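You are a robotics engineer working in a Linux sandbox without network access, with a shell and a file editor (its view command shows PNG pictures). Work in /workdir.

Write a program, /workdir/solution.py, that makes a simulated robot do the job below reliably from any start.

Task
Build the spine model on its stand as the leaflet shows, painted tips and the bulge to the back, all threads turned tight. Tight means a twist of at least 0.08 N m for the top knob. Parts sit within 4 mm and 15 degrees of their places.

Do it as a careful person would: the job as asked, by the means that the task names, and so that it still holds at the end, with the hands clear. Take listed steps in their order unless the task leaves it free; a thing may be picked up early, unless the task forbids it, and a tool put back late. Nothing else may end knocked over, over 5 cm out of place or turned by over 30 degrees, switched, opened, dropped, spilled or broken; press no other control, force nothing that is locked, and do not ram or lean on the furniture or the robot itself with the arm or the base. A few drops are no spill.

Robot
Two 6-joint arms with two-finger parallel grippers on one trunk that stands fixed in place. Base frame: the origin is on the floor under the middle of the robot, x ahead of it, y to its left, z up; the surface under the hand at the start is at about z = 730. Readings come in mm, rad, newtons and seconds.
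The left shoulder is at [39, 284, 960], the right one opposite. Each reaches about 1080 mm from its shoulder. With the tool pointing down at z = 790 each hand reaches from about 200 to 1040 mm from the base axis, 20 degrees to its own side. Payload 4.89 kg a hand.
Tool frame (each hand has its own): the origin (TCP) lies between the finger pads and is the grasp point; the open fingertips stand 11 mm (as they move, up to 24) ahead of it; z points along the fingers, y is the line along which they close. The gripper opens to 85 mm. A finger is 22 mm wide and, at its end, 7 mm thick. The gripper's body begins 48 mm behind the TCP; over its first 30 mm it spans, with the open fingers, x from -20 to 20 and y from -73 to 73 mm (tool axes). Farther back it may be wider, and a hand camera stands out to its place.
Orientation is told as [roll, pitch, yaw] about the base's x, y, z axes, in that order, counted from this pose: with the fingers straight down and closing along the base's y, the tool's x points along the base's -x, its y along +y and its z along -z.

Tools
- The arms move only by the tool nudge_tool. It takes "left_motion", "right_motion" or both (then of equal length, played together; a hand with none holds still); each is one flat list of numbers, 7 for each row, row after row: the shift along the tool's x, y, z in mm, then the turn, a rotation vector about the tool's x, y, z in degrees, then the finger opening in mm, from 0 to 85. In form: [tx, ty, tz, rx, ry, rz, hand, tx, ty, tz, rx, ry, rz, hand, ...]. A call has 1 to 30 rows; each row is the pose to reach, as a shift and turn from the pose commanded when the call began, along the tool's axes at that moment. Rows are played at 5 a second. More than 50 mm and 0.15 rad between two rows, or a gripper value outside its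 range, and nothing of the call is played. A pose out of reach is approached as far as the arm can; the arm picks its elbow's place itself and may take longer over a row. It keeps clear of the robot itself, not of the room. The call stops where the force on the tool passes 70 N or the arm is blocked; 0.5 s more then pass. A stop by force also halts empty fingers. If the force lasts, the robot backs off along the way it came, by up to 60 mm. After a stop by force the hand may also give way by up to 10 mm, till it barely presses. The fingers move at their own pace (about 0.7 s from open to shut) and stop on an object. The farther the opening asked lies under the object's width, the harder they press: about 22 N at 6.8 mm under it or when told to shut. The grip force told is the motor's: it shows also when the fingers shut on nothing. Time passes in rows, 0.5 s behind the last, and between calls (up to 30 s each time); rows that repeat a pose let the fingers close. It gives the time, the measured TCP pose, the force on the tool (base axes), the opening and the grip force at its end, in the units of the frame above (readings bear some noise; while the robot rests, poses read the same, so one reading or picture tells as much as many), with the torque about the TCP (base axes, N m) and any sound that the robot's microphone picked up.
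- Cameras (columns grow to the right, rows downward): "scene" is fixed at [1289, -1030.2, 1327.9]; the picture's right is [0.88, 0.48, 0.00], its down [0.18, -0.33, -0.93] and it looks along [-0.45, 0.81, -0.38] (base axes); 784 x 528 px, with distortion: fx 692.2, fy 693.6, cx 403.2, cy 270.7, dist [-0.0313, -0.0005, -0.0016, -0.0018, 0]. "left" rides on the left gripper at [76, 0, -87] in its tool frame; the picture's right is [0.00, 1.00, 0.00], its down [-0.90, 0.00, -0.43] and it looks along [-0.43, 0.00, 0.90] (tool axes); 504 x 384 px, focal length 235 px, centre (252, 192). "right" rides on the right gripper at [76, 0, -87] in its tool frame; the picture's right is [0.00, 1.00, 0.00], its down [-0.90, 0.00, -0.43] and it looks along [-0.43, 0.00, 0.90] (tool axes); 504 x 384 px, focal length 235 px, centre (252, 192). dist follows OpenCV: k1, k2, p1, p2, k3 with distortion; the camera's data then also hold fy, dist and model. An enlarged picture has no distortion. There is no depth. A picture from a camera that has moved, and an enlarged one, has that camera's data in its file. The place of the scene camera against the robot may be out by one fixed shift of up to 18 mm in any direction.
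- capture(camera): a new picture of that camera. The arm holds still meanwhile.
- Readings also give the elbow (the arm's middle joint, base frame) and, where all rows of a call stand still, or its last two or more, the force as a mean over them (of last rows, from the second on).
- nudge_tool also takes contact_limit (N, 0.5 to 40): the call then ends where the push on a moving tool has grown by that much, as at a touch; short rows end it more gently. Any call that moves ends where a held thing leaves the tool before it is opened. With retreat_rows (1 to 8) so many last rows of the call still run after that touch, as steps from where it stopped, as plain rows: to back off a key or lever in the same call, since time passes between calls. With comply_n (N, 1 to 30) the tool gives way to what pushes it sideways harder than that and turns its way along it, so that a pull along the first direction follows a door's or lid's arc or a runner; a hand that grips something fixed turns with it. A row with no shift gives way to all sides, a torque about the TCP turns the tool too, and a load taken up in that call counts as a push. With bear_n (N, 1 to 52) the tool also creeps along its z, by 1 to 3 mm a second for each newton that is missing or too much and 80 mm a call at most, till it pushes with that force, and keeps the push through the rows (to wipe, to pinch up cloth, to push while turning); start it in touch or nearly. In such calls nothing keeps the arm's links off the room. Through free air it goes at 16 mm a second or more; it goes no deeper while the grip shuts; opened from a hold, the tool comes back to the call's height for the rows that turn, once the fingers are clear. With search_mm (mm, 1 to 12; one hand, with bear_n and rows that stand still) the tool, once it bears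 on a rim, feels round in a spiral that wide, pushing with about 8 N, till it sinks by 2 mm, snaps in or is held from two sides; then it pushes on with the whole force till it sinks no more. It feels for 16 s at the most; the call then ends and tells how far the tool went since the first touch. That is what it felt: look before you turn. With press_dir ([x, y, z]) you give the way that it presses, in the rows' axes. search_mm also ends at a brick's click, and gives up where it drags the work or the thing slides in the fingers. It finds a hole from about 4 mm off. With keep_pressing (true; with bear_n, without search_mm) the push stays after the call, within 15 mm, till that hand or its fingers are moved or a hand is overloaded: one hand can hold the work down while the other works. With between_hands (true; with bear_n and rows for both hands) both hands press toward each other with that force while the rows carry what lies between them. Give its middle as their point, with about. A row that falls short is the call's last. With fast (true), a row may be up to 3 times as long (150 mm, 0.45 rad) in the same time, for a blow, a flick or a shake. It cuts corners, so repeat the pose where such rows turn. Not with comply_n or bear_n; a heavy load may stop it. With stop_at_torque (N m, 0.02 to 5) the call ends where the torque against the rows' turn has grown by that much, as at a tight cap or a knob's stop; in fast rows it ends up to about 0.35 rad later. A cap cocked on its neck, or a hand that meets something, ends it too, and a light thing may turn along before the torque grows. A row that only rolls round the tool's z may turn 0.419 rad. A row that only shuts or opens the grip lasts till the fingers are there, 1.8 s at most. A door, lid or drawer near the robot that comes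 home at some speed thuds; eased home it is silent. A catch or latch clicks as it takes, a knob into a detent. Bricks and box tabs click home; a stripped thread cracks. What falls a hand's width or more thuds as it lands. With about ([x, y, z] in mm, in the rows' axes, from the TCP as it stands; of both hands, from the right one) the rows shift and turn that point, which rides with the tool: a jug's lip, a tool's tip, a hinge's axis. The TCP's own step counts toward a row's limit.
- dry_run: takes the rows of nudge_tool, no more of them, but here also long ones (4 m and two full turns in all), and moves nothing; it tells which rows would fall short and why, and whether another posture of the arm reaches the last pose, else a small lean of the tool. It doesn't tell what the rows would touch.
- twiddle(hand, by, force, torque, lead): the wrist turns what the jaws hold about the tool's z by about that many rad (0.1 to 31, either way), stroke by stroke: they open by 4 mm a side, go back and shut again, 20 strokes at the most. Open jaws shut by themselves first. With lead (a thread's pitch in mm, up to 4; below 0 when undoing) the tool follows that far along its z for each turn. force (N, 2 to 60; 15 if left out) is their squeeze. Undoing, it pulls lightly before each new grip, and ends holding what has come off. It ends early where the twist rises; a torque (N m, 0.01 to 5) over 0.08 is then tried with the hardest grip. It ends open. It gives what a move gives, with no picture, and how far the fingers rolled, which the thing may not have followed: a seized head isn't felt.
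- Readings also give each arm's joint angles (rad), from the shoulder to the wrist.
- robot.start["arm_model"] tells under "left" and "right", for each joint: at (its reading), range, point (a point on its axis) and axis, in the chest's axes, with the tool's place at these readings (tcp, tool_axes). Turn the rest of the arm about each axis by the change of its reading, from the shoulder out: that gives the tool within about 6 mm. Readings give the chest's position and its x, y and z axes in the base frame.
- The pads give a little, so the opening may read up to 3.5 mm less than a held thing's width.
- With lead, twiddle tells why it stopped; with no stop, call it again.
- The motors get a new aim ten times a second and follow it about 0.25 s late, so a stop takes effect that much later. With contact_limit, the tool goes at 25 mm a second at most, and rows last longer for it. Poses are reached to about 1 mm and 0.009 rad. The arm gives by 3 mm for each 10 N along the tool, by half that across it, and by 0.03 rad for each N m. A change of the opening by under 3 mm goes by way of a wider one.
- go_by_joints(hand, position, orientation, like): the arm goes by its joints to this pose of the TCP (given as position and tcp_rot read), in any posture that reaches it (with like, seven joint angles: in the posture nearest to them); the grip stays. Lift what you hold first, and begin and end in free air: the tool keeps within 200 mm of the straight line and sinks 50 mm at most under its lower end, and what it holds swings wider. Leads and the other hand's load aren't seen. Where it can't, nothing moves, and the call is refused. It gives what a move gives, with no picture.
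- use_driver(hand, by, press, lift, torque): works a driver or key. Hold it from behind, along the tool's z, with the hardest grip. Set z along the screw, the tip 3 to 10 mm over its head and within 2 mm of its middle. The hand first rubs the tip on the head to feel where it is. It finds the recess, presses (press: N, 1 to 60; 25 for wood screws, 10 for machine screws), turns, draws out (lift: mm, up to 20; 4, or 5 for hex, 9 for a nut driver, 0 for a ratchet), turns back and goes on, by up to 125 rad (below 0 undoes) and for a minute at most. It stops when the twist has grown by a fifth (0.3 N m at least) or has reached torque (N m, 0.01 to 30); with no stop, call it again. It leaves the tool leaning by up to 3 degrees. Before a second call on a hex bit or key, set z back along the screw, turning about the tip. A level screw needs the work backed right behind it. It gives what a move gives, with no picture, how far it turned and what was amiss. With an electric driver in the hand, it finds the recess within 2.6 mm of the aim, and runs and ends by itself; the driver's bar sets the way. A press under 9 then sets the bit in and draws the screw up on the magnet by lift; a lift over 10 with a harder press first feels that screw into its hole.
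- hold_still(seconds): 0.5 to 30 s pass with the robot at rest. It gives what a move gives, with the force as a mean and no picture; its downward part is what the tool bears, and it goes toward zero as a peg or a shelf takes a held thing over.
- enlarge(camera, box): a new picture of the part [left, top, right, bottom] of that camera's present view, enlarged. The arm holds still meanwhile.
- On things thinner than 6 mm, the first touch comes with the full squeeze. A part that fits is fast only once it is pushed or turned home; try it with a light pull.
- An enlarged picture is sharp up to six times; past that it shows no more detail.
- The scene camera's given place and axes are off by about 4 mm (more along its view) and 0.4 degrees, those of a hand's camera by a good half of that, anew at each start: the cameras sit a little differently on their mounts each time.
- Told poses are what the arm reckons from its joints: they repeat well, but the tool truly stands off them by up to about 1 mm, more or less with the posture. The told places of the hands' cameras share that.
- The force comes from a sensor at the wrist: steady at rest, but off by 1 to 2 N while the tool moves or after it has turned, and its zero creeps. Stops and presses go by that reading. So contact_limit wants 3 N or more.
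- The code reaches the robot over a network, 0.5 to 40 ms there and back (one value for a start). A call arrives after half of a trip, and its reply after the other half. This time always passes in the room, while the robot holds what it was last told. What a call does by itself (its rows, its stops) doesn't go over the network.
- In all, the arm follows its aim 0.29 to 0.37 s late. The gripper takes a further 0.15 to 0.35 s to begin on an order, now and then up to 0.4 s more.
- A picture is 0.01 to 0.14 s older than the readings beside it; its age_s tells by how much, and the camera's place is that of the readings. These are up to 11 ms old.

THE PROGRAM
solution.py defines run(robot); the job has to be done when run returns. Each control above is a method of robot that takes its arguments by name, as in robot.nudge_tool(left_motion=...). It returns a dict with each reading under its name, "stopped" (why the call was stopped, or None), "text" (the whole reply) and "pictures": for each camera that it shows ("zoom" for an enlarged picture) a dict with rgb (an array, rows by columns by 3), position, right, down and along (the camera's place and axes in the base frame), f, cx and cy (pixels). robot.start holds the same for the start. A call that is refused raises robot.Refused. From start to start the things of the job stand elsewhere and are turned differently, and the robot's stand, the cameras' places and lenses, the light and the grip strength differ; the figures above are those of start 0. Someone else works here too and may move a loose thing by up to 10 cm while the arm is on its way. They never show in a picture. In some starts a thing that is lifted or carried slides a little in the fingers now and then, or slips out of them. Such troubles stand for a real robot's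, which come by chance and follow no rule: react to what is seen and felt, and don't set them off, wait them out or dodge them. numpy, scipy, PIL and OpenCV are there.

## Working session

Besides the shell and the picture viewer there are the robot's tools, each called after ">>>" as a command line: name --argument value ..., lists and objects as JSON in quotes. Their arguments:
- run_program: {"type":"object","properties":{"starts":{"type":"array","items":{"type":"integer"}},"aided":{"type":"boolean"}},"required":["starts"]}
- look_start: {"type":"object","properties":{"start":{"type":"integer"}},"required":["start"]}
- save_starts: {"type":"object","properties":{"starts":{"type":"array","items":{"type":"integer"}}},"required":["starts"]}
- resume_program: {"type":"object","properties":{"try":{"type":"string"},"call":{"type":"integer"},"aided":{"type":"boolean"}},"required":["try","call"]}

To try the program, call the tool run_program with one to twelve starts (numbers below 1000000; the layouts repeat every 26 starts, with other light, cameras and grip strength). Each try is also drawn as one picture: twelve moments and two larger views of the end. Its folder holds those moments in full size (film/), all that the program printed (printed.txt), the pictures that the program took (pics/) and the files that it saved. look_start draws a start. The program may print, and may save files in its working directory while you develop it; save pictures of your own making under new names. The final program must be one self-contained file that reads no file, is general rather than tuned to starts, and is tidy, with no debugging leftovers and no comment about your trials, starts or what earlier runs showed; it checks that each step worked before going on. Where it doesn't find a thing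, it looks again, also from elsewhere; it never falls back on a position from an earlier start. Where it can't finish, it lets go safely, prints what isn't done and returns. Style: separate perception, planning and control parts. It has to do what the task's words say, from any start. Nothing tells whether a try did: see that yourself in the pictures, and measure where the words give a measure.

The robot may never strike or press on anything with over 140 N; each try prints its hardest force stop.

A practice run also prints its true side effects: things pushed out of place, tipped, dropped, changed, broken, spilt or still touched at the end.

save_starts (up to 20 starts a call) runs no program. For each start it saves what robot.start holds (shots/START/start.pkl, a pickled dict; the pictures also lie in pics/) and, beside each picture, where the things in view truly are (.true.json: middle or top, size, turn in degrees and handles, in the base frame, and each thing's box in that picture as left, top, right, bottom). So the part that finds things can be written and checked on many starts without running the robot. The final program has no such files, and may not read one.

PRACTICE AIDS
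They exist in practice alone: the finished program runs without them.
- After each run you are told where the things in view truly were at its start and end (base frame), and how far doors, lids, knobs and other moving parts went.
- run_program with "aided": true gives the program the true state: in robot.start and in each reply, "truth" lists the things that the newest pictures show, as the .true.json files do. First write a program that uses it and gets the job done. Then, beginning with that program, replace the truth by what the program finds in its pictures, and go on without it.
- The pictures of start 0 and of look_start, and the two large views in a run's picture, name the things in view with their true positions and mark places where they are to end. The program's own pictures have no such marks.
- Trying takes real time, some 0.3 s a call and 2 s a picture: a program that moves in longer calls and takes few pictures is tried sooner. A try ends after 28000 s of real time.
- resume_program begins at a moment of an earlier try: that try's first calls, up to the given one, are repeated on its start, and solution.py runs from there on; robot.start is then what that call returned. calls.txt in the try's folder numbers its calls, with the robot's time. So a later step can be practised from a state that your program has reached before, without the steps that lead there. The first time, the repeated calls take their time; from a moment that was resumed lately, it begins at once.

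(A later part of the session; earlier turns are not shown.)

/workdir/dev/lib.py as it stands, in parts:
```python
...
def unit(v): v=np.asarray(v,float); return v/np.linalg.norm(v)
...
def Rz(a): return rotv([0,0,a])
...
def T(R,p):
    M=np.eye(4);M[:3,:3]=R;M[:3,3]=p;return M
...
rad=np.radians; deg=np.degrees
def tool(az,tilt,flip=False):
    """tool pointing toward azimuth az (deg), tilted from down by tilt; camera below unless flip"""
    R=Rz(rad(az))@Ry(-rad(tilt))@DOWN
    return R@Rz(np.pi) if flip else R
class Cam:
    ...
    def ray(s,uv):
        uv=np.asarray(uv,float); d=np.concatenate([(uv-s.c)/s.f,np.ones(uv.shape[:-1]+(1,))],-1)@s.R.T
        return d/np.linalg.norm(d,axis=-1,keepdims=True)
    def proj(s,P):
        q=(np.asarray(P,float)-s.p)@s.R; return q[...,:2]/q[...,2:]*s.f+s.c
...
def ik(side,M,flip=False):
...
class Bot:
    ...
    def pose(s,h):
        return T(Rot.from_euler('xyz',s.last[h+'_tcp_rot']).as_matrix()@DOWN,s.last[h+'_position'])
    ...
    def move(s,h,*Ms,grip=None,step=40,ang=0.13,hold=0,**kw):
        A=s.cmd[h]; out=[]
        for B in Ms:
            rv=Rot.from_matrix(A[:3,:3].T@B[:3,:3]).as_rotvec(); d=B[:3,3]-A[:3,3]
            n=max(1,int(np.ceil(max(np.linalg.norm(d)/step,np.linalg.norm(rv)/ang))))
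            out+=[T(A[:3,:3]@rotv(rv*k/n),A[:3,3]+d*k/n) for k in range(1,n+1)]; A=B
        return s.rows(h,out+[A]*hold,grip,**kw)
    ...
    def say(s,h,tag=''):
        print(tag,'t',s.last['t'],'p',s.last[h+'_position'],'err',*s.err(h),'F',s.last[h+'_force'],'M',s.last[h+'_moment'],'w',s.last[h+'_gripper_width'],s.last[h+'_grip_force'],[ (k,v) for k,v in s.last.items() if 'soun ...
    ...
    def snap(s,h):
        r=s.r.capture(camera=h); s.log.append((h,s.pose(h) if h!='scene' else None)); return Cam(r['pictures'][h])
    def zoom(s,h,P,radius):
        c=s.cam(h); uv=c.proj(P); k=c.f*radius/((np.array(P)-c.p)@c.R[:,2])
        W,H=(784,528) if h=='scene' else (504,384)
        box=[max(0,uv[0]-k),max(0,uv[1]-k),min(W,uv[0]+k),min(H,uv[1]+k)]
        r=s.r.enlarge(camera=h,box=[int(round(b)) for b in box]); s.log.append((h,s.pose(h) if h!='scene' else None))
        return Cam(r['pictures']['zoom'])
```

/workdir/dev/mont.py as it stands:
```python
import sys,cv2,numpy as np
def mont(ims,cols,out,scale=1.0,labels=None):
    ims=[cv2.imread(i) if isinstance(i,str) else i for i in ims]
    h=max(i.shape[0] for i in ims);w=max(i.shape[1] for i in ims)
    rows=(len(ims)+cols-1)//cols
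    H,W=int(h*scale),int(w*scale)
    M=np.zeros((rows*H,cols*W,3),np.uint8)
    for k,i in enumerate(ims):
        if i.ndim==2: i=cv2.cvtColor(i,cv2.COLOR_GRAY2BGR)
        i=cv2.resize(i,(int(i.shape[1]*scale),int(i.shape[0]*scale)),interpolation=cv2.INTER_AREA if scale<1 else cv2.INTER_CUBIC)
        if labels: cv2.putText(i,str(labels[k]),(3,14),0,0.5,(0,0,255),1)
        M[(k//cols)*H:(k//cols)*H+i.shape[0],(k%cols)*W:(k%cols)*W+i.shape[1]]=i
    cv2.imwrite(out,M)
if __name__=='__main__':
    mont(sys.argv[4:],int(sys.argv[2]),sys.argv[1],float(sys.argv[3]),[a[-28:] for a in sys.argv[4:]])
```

View /workdir/view/a.png

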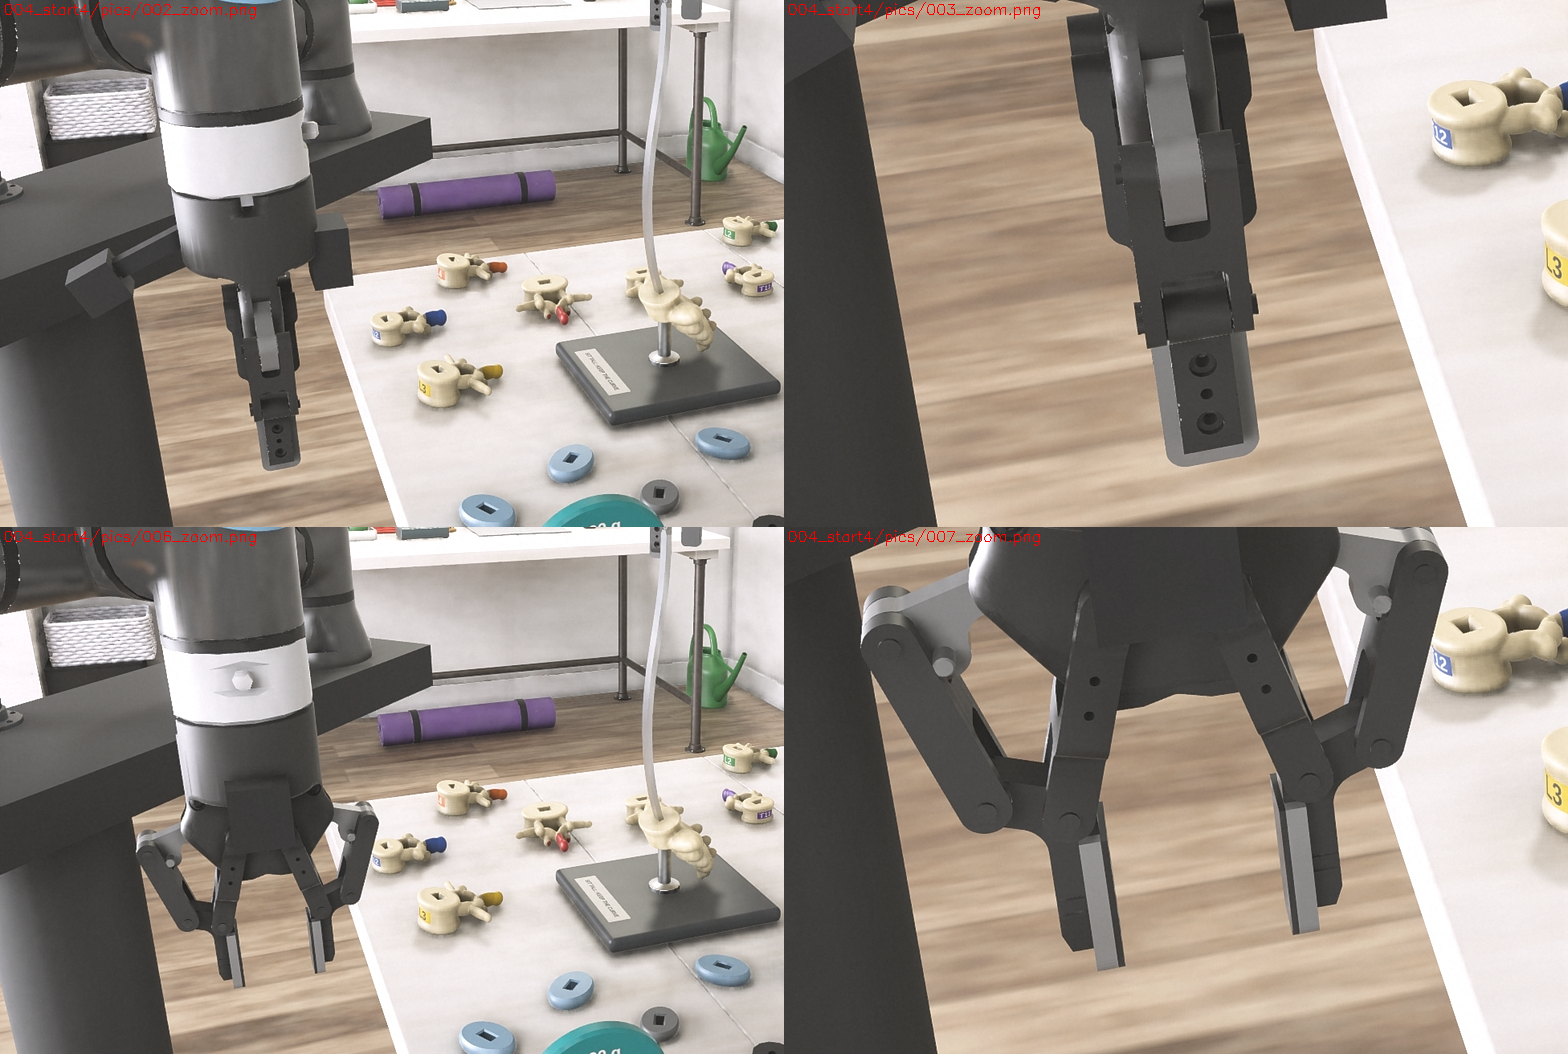

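View /workdir/view/b.png

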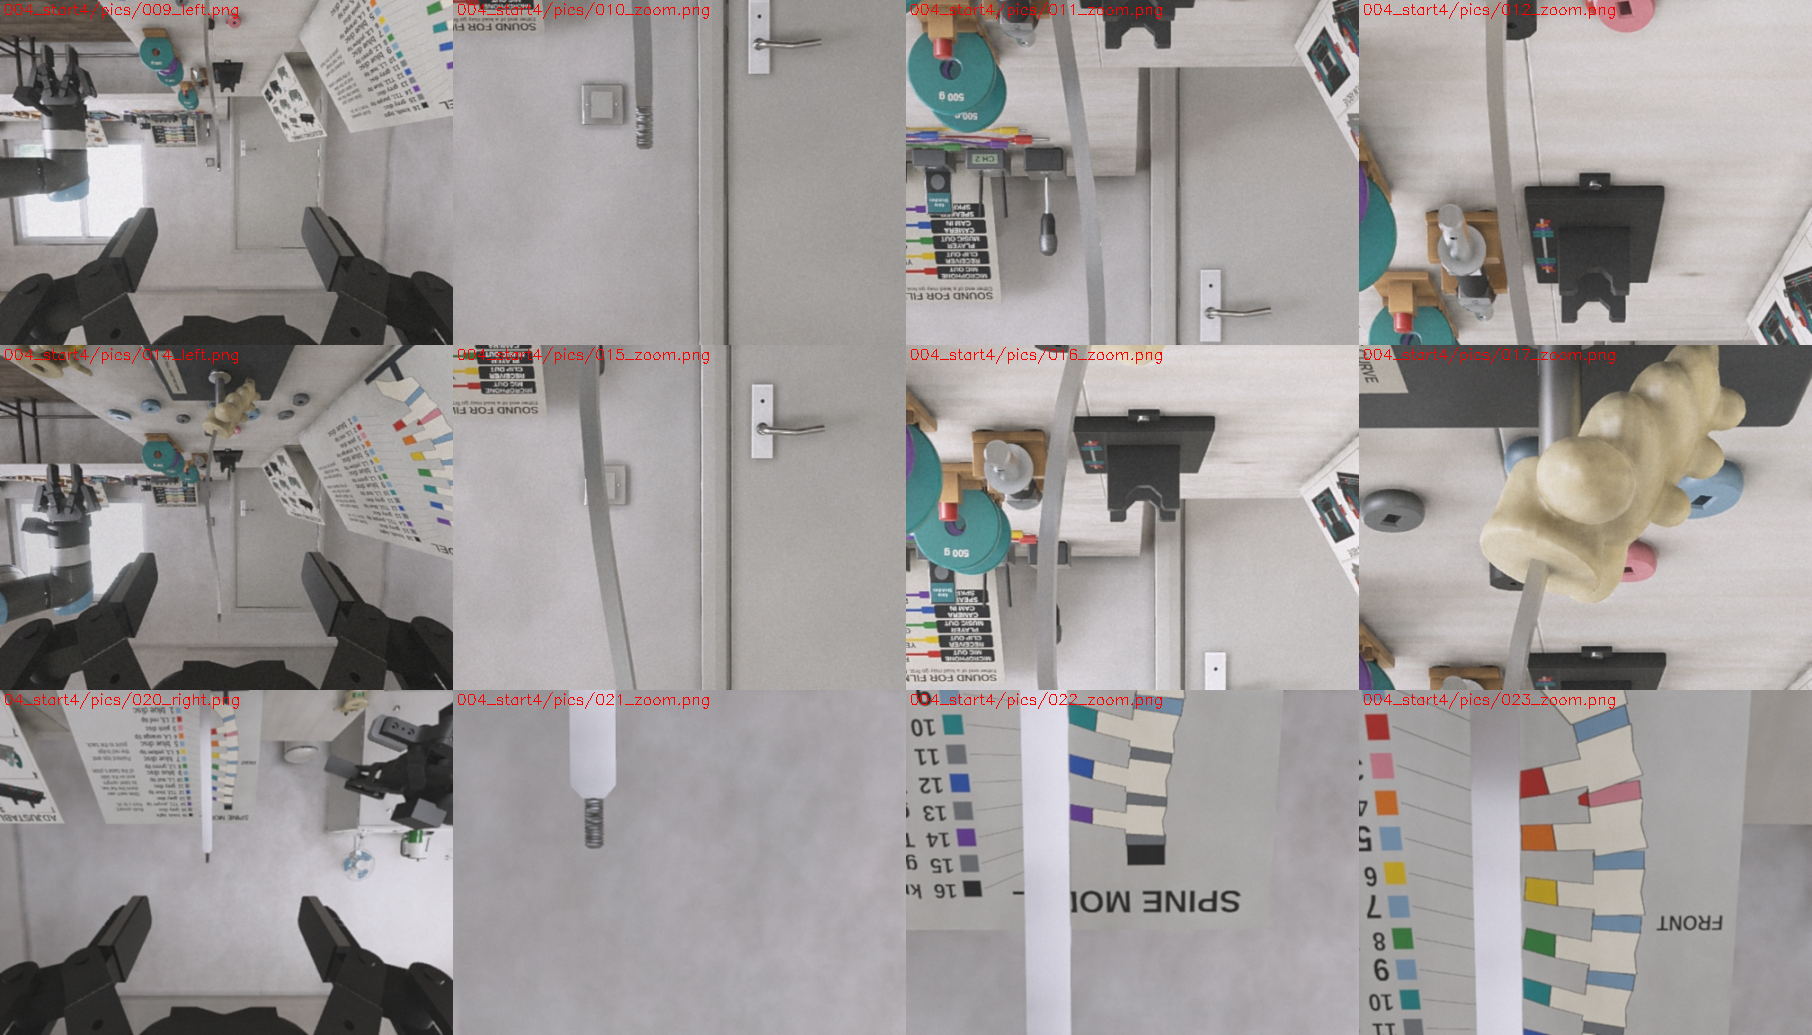

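```bash
cd /workdir && cat >> dev/lib.py <<'E'
def rectify(c,o,ex,ey,xr,yr,k,grid=0):
    """picture of plane o+x ex+y ey; y up"""
    xs=np.arange(xr[0],xr[1],1/k);ys=np.arange(yr[1],yr[0],-1/k)
    P=np.array(o)+xs[None,:,None]*np.array(ex)+ys[:,None,None]*np.array(ey)
    uv=c.proj(P).astype(np.float32)
    im=cv2.remap(c.rgb,uv[...,0],uv[...,1],cv2.INTER_CUBIC)[:,:,::-1].copy()
    if grid:
        g=im.copy()
        for x in range(int(np.ceil(xr[0]/grid))*grid,int(xr[1]),grid):
            u=int(round((x-xr[0])*k)); cv2.line(g,(u,0),(u,im.shape[0]),(0,255,0),1)
        for y in range(int(np.ceil(yr[0]/grid))*grid,int(yr[1]),grid):
            v=int(round((yr[1]-y)*k)); cv2.line(g,(0,v),(im.shape[1],v),(0,255,0),1)
        im=cv2.addWeighted(im,.75,g,.25,0)
        for x in range(int(np.ceil(xr[0]/grid))*grid,int(xr[1]),grid): cv2.putText(im,str(x),(int((x-xr[0])*k)+1,10),0,.33,(0,0,255),1)
        for y in range(int(np.ceil(yr[0]/grid))*grid,int(yr[1]),grid): cv2.putText(im,str(y),(0,int((yr[1]-y)*k)-1),0,.33,(0,0,255),1)
    return im
def tri(cs,uvs):
    A=np.zeros((3,3));b=np.zeros(3)
    for c,uv in zip(cs,uvs):
        d=c.ray(uv);Q=np.eye(3)-np.outer(d,d);A+=Q;b+=Q@c.p
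    P=np.linalg.solve(A,b)
    return P,[np.linalg.norm(np.cross(c.ray(uv),P-c.p)) for c,uv in zip(cs,uvs)]
def hcat(ims):
    h=max(i.shape[0] for i in ims); return np.hstack([np.pad(i,((0,h-i.shape[0]),(0,4),(0,0))) for i in ims])
np.set_printoptions(precision=2,suppress=True,linewidth=170)
E
python3 - <<'E'
import sys; sys.path.insert(0,'dev')
from lib import *
d='runs/004_start4/pics/'
C=lambda n:Cam(d+n+'_zoom')
P,e=tri([C('010'),C('021')],[[(644-453)/.9,149/.9],[(594-453)/.9,(848-690)/.9]]);print(P,e)
B=unit([1,1,0]);L=unit([-1,1,0]);Z=[0,0,1]
o=P*[1,1,0]
a=rectify(C('002'),[639.3,-340,850.6],-B,Z,(-80,130),(-30,200),4,10)
ims=[rectify(C(n),o,B,Z,(-40,15),(z-55,z+60),8,10) for n,z in [('010',1075),('011',1010),('015',940),('016',870),('017',810)]]
cv2.imwrite('view/a.png',a)
cv2.imwrite('view/b.png',hcat(ims))
E
```

```text
[ 752.     22.33 1075.58] [np.float64(0.7953371891921832), np.float64(0.7953371891927832)]
```

View /workdir/view/a.png

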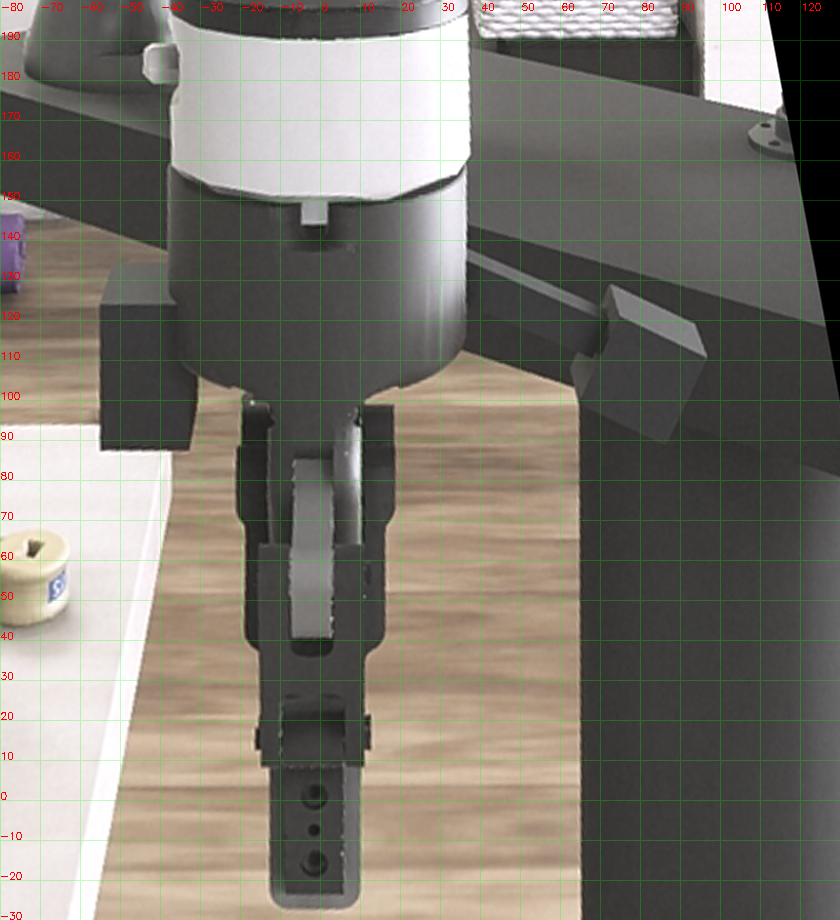

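View /workdir/view/b.png

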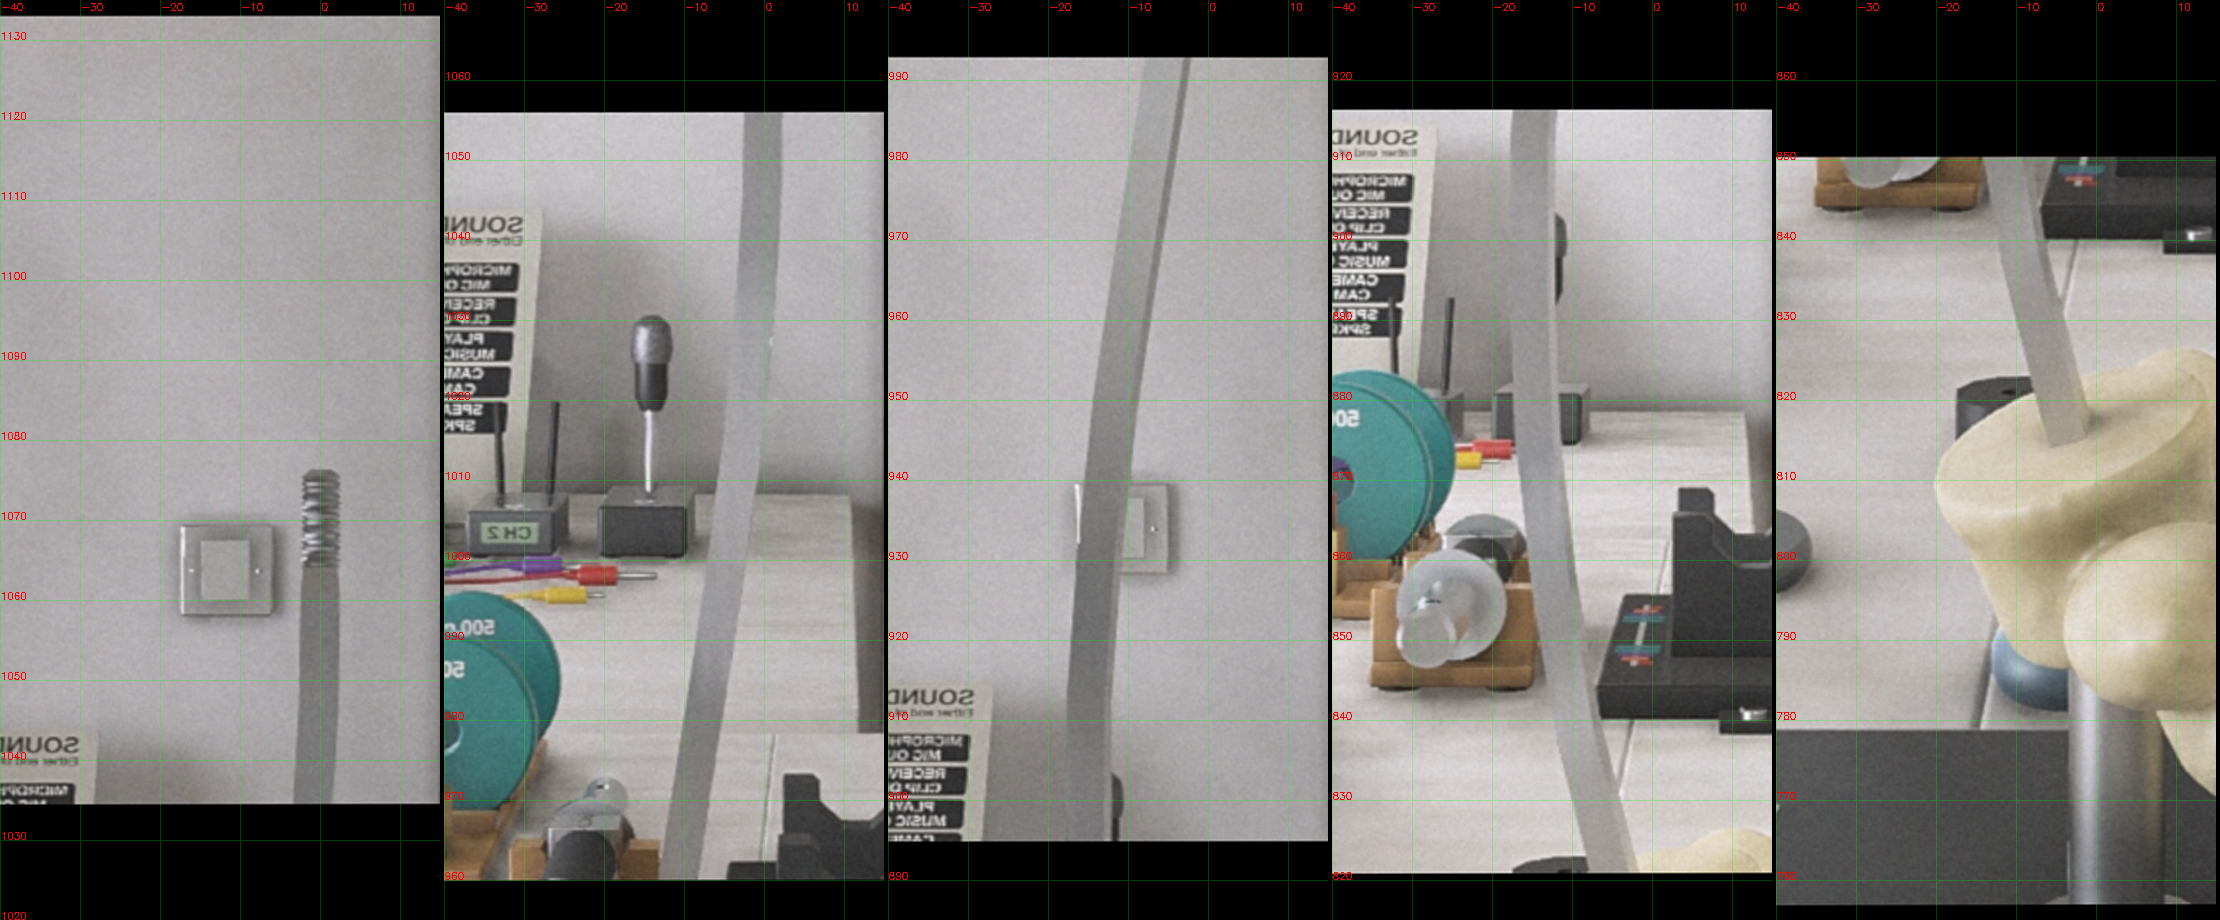

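```bash
cd /workdir && cat > solution.py <<'E'
import sys; sys.path.insert(0,'/workdir/dev')
from lib import *
def at_cam(R,c): return T(R,np.array(c)-R@[76,0,-87])
def run(robot):
    b=Bot(robot); D={}
    def keep(k,h,c): D[k]=(h,b.pose(h),c)
    def up(h,z=1150):
        M=b.cmd[h].copy();M[2,3]=z;return M
    for h in('left','right'): b.move(h,up(h))
    b.move('left',T(tool(0,0),[450,350,1150]))
    for t in robot.start['truth']:
        c=np.array(t['centre']); h='left' if c[1]>50 else 'right'
        if t['name'] in [k[0] for k in D] or c[0]>955 or (c[0]>900 and c[1]>-100): continue
        az={'left':-100 if c[0]<700 else 0,'right':20 if c[0]>650 else 100}[h]
        R=tool(az,0)
        cam=c*[1,1,0]+[0,0,900]
        if c[0]>900: R=tool(20,12); cam=cam-[30,10,0]
        if h=='left' and c[0]>650: R=tool(120,0)
        if h=='right' and c[0]<650: R=tool(-90,0)
        M=at_cam(R,cam)
        if ik(h,M) is None: print('noik',t['name']); R=tool(20,15); M=at_cam(R,cam-[50,20,0])
        H=M.copy();H[2,3]=1130 if c[0]<800 and c[1]>-100 else 900
        b.move(h,up(h,max(H[2,3],b.cmd[h][2,3])),H,M,hold=1)
        keep((t['name'],0),h,b.zoom(h,c,45 if 'vert' in t['name'] else 28))
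        keep((t['name'],'full'),h,b.snap(h))
        b.move(h,M@T(np.eye(3),[70,0,0]),hold=1)
        keep((t['name'],1),h,b.zoom(h,c,45 if 'vert' in t['name'] else 28))
        if 'large' in t['name'] or 'orange' in t['name']:
            for s in(-1,1): keep((h+'finger',s),h,b.zoom(h,(b.pose(h)@[0,s*44,-3,1])[:3],22))
        D[t['name'],'truth']=t
        b.move(h,H)
        if H[2,3]<1000: b.move(h,T(tool(0,0),[650,-230,900]))
    b.move('left',T(tool(0,0),[450,350,1150]))
    S=np.array([752,22.3,1070]); h='right'
    b.move(h,T(tool(0,0),[620,-200,1150]))
    for az in (0,45,90):
        b.move(h,T(tool(az,40),S+[0,0,50]),hold=1); b.say(h)
        keep(('stud',az),h,b.zoom(h,S,22)); keep(('studfull',az),h,b.snap(h))
    b.move(h,T(tool(45,0),[700,-30,1140]),hold=1)
    keep(('base',0),h,b.zoom(h,S*[1,1,0]+[0,0,744],90))
    b.move(h,T(tool(45,0),[660,-70,1140]),T(tool(45,0),[660,-70,900]),hold=1)
    keep(('base',1),h,b.zoom(h,S*[1,1,0]+[0,0,744],90))
    b.move(h,T(tool(0,0),[600,-170,1150]),grip=0,hold=3)
    keep(('shut',1),h,b.snap(h))
    pickle.dump(D,open('D.pkl','wb'))
E
```

```text
(no output)
```

>>> run_program --starts '[4]' --aided true

```text
start 4: the program ran to its end; ended at 112 s after 94 calls; force stops 0; side effects: none; picture: runs/005_start4/film.png
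truly, at the start (base frame, mm): large disc middle [746.0, -149.0, 735.0], turned -88.0 degrees; red marked vertebra middle [596.0, 111.0, 745.0], turned -133.0 degrees; bulging disc middle [952.0, -138.0, 735.0], turned 146.0 degrees; orange marked vertebra middle [472.0, 160.0, 745.0], turned -40.0 degrees; large disc middle [721.0, -233.0, 735.0], turned 165.0 degrees; yellow marked vertebra middle [601.0, -71.0, 744.0], turned -31.0 degrees; large disc middle [843.0, -74.0, 735.0], turned 174.0 degrees; green marked vertebra middle [715.0, 415.0, 744.0], turned -34.0 degrees; large disc middle [905.0, -45.0, 735.0], turned -64.0 degrees; teal marked vertebra middle [678.0, 183.0, 743.0], turned -128.0 degrees; small disc middle [824.0, -163.0, 734.0], turned 107.0 degrees; blue marked vertebra middle [493.0, 8.0, 742.0], turned -34.0 degrees; small disc middle [960.0, -1.0, 734.0], turned 100.0 degrees; purple marked vertebra middle [753.0, 262.0, 741.0], turned 56.0 degrees; small disc middle [917.0, 52.0, 734.0], turned -13.0 degrees; top knob middle [914.0, -181.0, 737.0], turned -4.0 degrees
truly, at the end (base frame, mm): large disc middle [746.0, -149.0, 735.0], turned -88.0 degrees; red marked vertebra middle [596.0, 111.0, 745.0], turned -133.0 degrees; bulging disc middle [952.0, -138.0, 735.0], turned 146.0 degrees; orange marked vertebra middle [472.0, 160.0, 745.0], turned -40.0 degrees; large disc middle [721.0, -233.0, 735.0], turned 165.0 degrees; yellow marked vertebra middle [601.0, -71.0, 744.0], turned -31.0 degrees; large disc middle [843.0, -74.0, 735.0], turned 174.0 degrees; green marked vertebra middle [715.0, 415.0, 744.0], turned -34.0 degrees; large disc middle [905.0, -45.0, 735.0], turned -64.0 degrees; teal marked vertebra middle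 [678.0, 183.0, 743.0], turned -128.0 degrees; small disc middle [824.0, -163.0, 734.0], turned 107.0 degrees; blue marked vertebra middle [493.0, 8.0, 742.0], turned -34.0 degrees; small disc middle [960.0, -1.0, 734.0], turned 100.0 degrees; purple marked vertebra middle [753.0, 262.0, 741.0], turned 56.0 degrees; small disc middle [917.0, 52.0, 734.0], turned -13.0 degrees; top knob middle [914.0, -181.0, 737.0], turned -4.0 degrees
noik bulging disc
 t 99.3 p [751.7, 22.3, 1119.8] err [-0.3  0.  -0.2] [ 0.    0.06 -0.11] F [-1.5, 3.1, -1.0] M [-0.29, -0.26, -0.26] w 85.3 0.1 []
 t 101.7 p [752.3, 23.0, 1120.3] err [0.3 0.7 0.3] [0.12 0.13 0.07] F [-0.2, 2.2, -3.1] M [0.04, -0.18, -0.11] w 85.3 0.0 []
 t 104.0 p [752.0, 22.2, 1120.2] err [ 0.  -0.1  0.2] [ 0.28 -0.09 -0.06] F [0.2, 0.9, -4.8] M [0.46, 0.07, 0.12] w 85.3 0.1 []
```

```bash
cd /workdir && python3 - <<'E'
import sys; sys.path.insert(0,'dev')
from lib import *
from mont import mont
D=pickle.load(open('runs/005_start4/D.pkl','rb'))
ims=[];labs=[]
for k in D:
    if k[1]=='truth':
        t=D[k]; c=D[k[0],0][2]; R=Rz(rad(t['yaw'])); o=np.array(t['centre']);o[2]=t['foot_top_z'][1]
        if 'vert' in k[0]: ims.append(rectify(c,o,R[:,0],R[:,1],(-45,45),(-45,45),5,10))
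        else: ims.append(rectify(c,o,R[:,0],R[:,1],(-25,25),(-25,25),9,5))
mont(ims,4,'view/a.png')
ks=[k for k in D if 'finger' in k[0] or k[0] in('stud','studfull','base','shut')]
ks=[k for k in ks if k!=('studfull',90)]
mont([D[k][2].rgb[:,:,::-1].copy() for k in ks],4,'view/b.png',0.9,ks)
E
```

```text
(no output)
```

View /workdir/view/a.png

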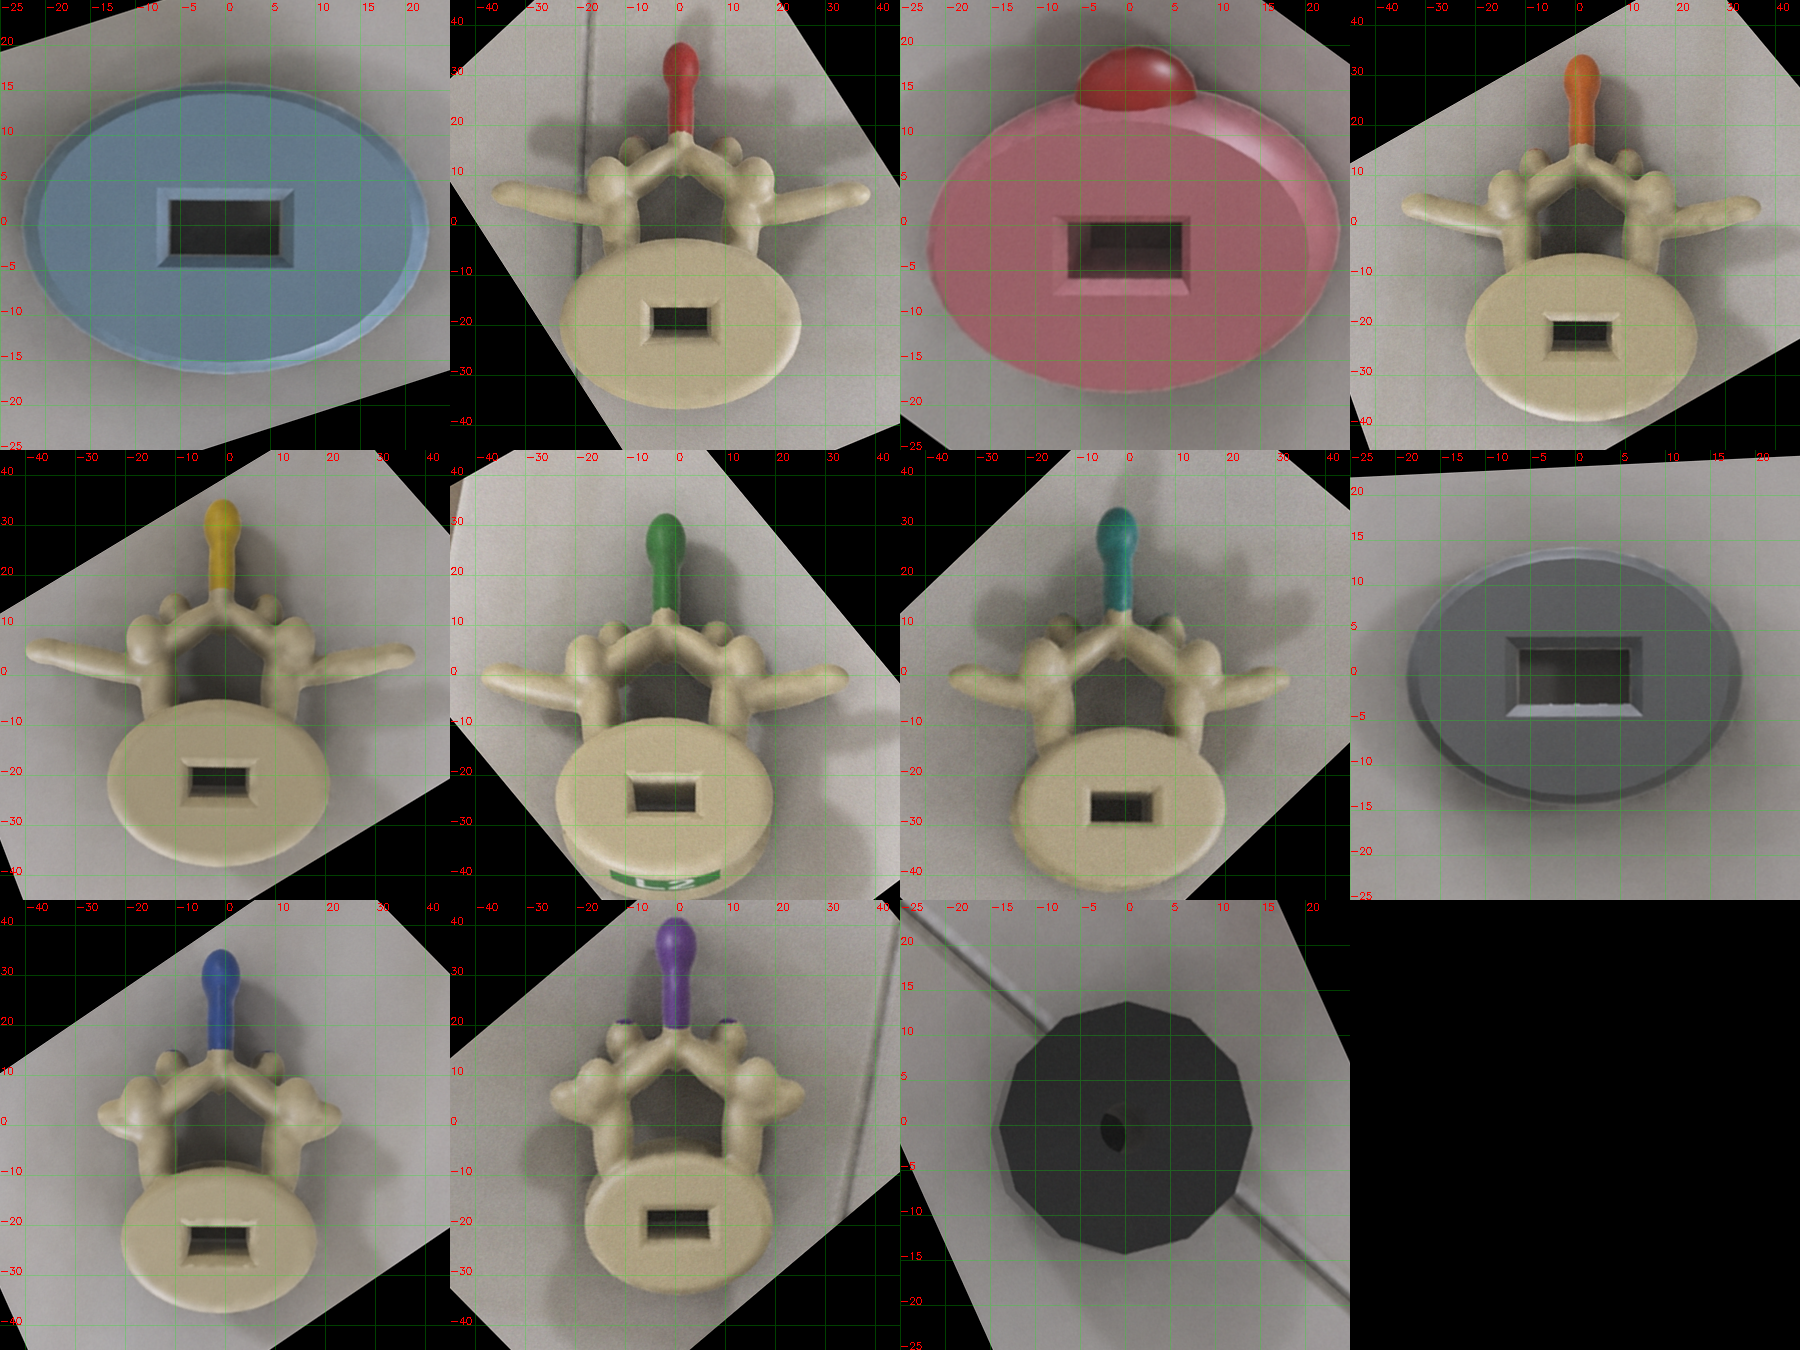

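View /workdir/view/b.png

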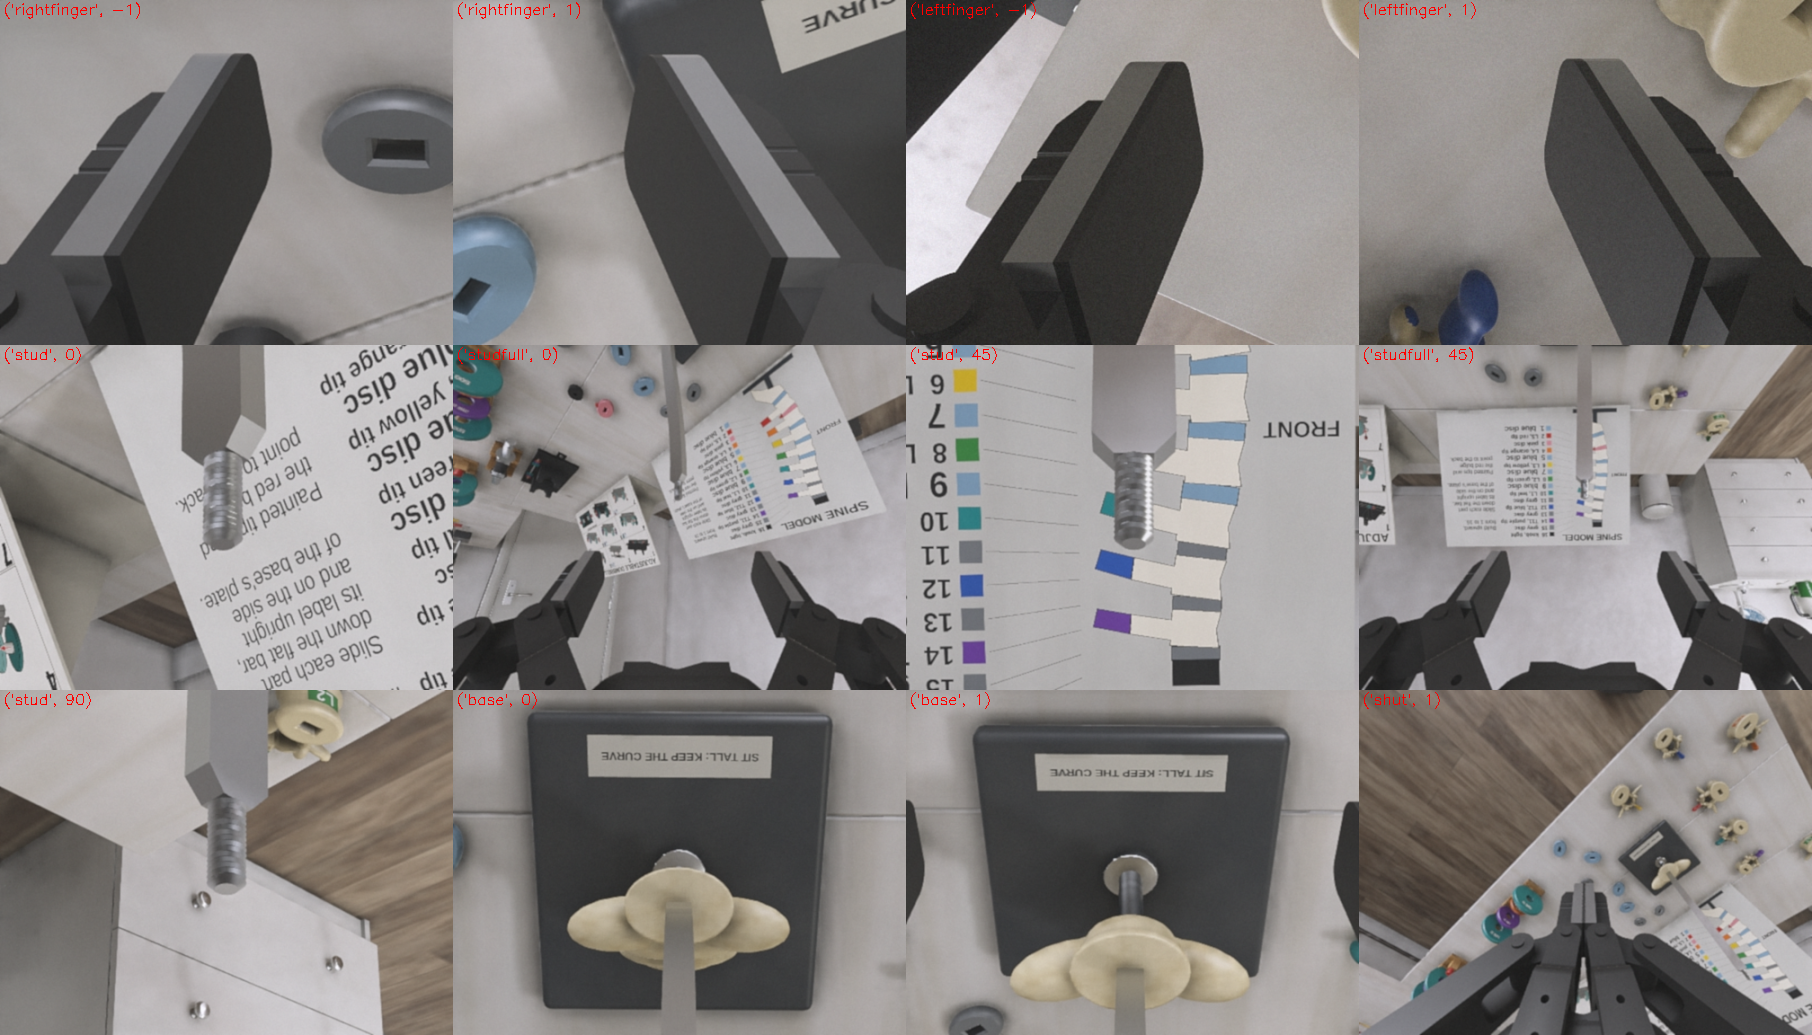

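```bash
cd /workdir && cat > dev/fit.py <<'E'
from lib import *
import itertools,copy
def grads(c,sig):
    if not hasattr(c,'g'): c.g={}
    sig=max(0.8,round(sig,1))
    if sig not in c.g:
        I=cv2.GaussianBlur(np.log(c.rgb.astype(np.float32)+25),(0,0),sig)
        c.g[sig]=(cv2.Sobel(I,-1,1,0)*(sig*2.5/8),cv2.Sobel(I,-1,0,1)*(sig*2.5/8))
    return c.g[sig]
def samp(I,uv):
    uv=uv.astype(np.float32); return cv2.remap(I,uv[...,0],uv[...,1],cv2.INTER_LINEAR)
def seg(a,b,out,step=1.0):
    a=np.array(a,float);b=np.array(b,float);n=max(2,int(np.linalg.norm(b-a)/step))
    P=a+(b-a)*((np.arange(n)+.5)/n)[:,None]
    return np.stack([P,P+unit(b-a)*.1,P+unit(out)*.1])
def rect(a,b,z,m=.5):
    return np.concatenate([seg([s*a,-b+m,z],[s*a,b-m,z],[s,0,0],.5) for s in(-1,1)]+[seg([-a+m,s*b,z],[a-m,s*b,z],[0,s,0],.5) for s in(-1,1)],1)
def ell(a,b,z,n=80):
    t=np.arange(n)*2*np.pi/n
    f=lambda t,k:np.stack([k*a*np.cos(t),k*b*np.sin(t),z+0*t],-1)
    return np.stack([f(t,1),f(t+.005,1),f(t,1.01)])
def place(E,X):
    """E 3,n,3 ; X m,4 -> 3,m,n,3"""
    c,s=np.cos(X[:,3])[:,None],np.sin(X[:,3])[:,None];E=E[:,None]
    return np.stack([c*E[...,0]-s*E[...,1],s*E[...,0]+c*E[...,1],E[...,2]+0*c],-1)+X[None,:,None,:3]
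def score(c,E,X,blur,pol,soft=.15):
    W=place(E,X); uv=c.proj(W)
    gx,gy=grads(c,blur*c.f/np.linalg.norm(W[0].mean((0,1))-c.p))
    t=uv[1]-uv[0];n=np.stack([t[...,1],-t[...,0]],-1);n/=np.linalg.norm(n,axis=-1,keepdims=True)
    n*=np.sign(((uv[2]-uv[0])*n).sum(-1))[...,None]
    g=samp(gx,uv[0])*n[...,:1]+samp(gy,uv[0])*n[...,1:]
    v=g.mean(-1)*pol if pol else np.sqrt((g*g).mean(-1))
    return (v/(abs(v)+soft)).sum(-1)
def search(terms,x0,span,blur,levels=6,n=7):
    x=np.array(x0,float);span=np.array(span,float)
    for l in range(levels):
        G=np.array(list(itertools.product(*[np.linspace(-s,s,n) if s else [0] for s in span])))+x
        S=sum(score(c,E,G,blur,pol) for c,E,pol in terms)
        x=G[S.argmax()];span=span*(2.4/(n-1));blur=max(blur*.45,.08);n=7
    return x,S.max()/sum(E.shape[1] for c,E,p in terms)
def totool(c,M):
    c=copy.copy(c);c.p=M[:3,:3].T@(c.p-M[:3,3]);c.R=M[:3,:3].T@c.R;return c
def fingers(pics,zt=11,hw=42.6):
    terms=[(c,np.concatenate([seg([-6,s*hw,zt],[6,s*hw,zt],[0,0,1],.5),seg([-11,s*hw,zt-26],[-11,s*hw,zt-6],[-1,0,0],.8)],1),1) for s,c in pics]
    return search(terms,[0,0,0,0],[7,7,7,0],.6,n=19)
def fix(c,M,d):
    c=copy.copy(c);c.p=c.p-M[:3,:3]@d[:3];return c
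def studterm(c,x):
    v=Rz(x[3]).T@(c.p-x[:3]);u=unit([-v[1],v[0],0]);w=unit([v[0],v[1],0]);E=[]
    for s in(-1,1):
        E.append(seg(s*u*2.3+[0,0,-11],s*u*2.3+[0,0,-1],s*u,.4))
        k=s*np.sign(u+1e-9)*[2.5,6,0]
        E.append(seg(k+[0,0,-18],k+[-.4,0,-34],s*u,.4))
    t=np.linspace(-1.1,1.1,14);f=lambda t,r:r*(np.sin(t)[:,None]*u-np.cos(t)[:,None]*w)
    E.append(np.stack([f(t,1.9),f(t+.01,1.9),f(t,2)]))
    return (c,np.concatenate(E,1),0)
E
python3 - <<'E'
import sys,time; sys.path.insert(0,'dev')
from fit import *
from mont import mont
D=pickle.load(open('runs/005_start4/D.pkl','rb'))
cal={};ims=[]
def draw(terms,x):
    im=terms[0][0].rgb[:,:,::-1].copy()
    for c,E,p in terms:
        for u in c.proj(place(E,x[None])[0,0]): cv2.circle(im,tuple(np.round(u*16).astype(int)),8,(0,0,255),-1,cv2.LINE_AA,4)
    return im
for h in('left','right'):
    t=time.time()
    cal[h],sc=fingers([(s,totool(D[h+'finger',s][2],D[h+'finger',s][1])) for s in(-1,1)]);print(h,cal[h],sc,time.time()-t)
dims={'large':(14.6,20.8,0),'bulging':(14.6,20.8,3),'small':(12.8,17.1,0),'red':(17,24,0),'orange':(16.5,23,0),'yellow':(16.5,22,0),'green':(16,21,0),'teal':(15,20,0),'blue':(14.5,19.5,0),'purple':(13.8,18.5,0)}
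for k in D:
    if k[1]=='truth' and 'knob' not in k[0]:
        t=D[k];a,b,off=dims[k[0].split()[0]];yaw=rad(t['yaw']+90)
        if 'vert' in k[0]: off=t['size'][1]/2-a
        x0=np.array([*(np.array(t['centre'][:2])-off*Rz(yaw)[:2,0]),t['foot_top_z'][1],yaw])
        terms=[]
        for i in(0,1):
            h,M,c=D[k[0],i];c=fix(c,M,cal[h])
            terms+=[(c,rect(3,6.3,-1.3),1),(c,rect(4.3,7.6,0),0)]+([(c,ell(a,b,0),0)] if 'disc' in k[0] else [])
        x,sc=search(terms,x0,[3,3,3,.05],.5,n=9)
        print(k[0][:8],h,Rz(yaw).T@(x-x0)[:3],'tool',M[:3,:3].T@(x-x0)[:3],round(x[2],1),deg(x[3]-x0[3]).round(1),sc.round(2))
        ims.append(draw(terms[len(terms)//2:],x))
x0=np.array([752,22.3,1076,rad(45)])
terms=[studterm(fix(D['stud',a][2],D['stud',a][1],cal['right']),x0) for a in(0,45,90)]
x,sc=search(terms,x0,[5,5,5,0],.4,n=15);print(x,sc)
for i in range(3): print(search(terms[:i]+terms[i+1:],x0,[5,5,5,0],.4,n=15))
mont(ims[:5]+[draw([t],x) for t in terms],4,'view/a.png',.9)
cs=[fix(D['base',i][2],D['base',i][1],cal['right']) for i in(0,1)]
for uv0,uv1 in [((587,735),(1035,754)),((773,737),(1228,756)),((590,777),(1038,790)),((771,779),(1225,792))]:
    P,e=tri(cs,[(np.array(uv0)-[453,690])/.9,(np.array(uv1)-[906,690])/.9]);print(P,Rz(rad(45)).T@(P-x[:3]),e)
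cv2.imwrite('view/b.png',hcat([rectify(c,[x[0],x[1],744],unit([1,-1,0]),unit([1,1,0]),(-85,85),(-90,100),4,10) for c in cs]))
E
```

```text
left [-1.32  1.27 -0.14  0.  ] 0.6921298079712661 0.43471598625183105
right [ 0.34 -0.07 -1.14  0.  ] 0.6910832842794521 0.33472180366516113
large di right [ 0.04  0.24 -0.13] tool [-0.11  0.22  0.13] 739.9 -0.4 0.36
red mark left [ 1.93 -0.62 -1.79] tool [-1.57  1.28  1.79] 757.2 1.4 0.39
bulging  right [-0.27  0.4   0.3 ] tool [-0.51 -0.16 -0.17] 740.3 0.3 0.41
orange m left [ 1.78  0.38 -2.23] tool [1.73 0.55 2.23] 756.8 -0.6 0.43
yellow m right [ 1.41  1.29 -1.07] tool [ 1.88 -0.37  1.06] 757.9 -0.5 0.39
green ma left [ 1.71  1.99 -1.81] tool [-0.43 -2.58  1.82] 755.2 -0.2 0.46
teal mar left [-2.27  2.41  1.21] tool [ 0.05 -3.32 -1.2 ] 756.2 -0.6 0.42
small di right [-0.48  0.05  0.48] tool [-0.47 -0.07 -0.48] 738.5 0.1 0.39
blue mar right [0.57 1.36 0.19] tool [ 1.23 -0.81 -0.19] 754.2 -0.9 0.39
purple m left [ 3.32 -2.32 -3.58] tool [-1.1  -3.9   3.58] 748.4 0.3 0.42
[ 752.16   23.04 1073.64    0.79] 0.2967605453106645
(array([ 751.35,   22.17, 1074.45,    0.79]), np.float64(0.30701881164152783))
(array([ 751.34,   23.09, 1073.92,    0.79]), np.float64(0.3029232966379657))
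(array([ 752.2 ,   23.05, 1073.61,    0.79]), np.float64(0.3469391153200215))
[737.42 -56.14 744.8 ] [ -66.41  -45.57 -328.84] [np.float64(0.04319154613696006), np.float64(0.04319154613685357)]
[673.81   8.46 745.07] [ -65.71   45.09 -328.57] [np.float64(0.05926234258498295), np.float64(0.059262342584945775)]
[751.63 -41.49 744.35] [ -46.01  -45.25 -329.29] [np.float64(0.37224710877554523), np.float64(0.3722471087754051)]
[688.3   22.98 744.48] [ -45.2    45.11 -329.16] [np.float64(0.017170828716372707), np.float64(0.017170828716367343)]
```

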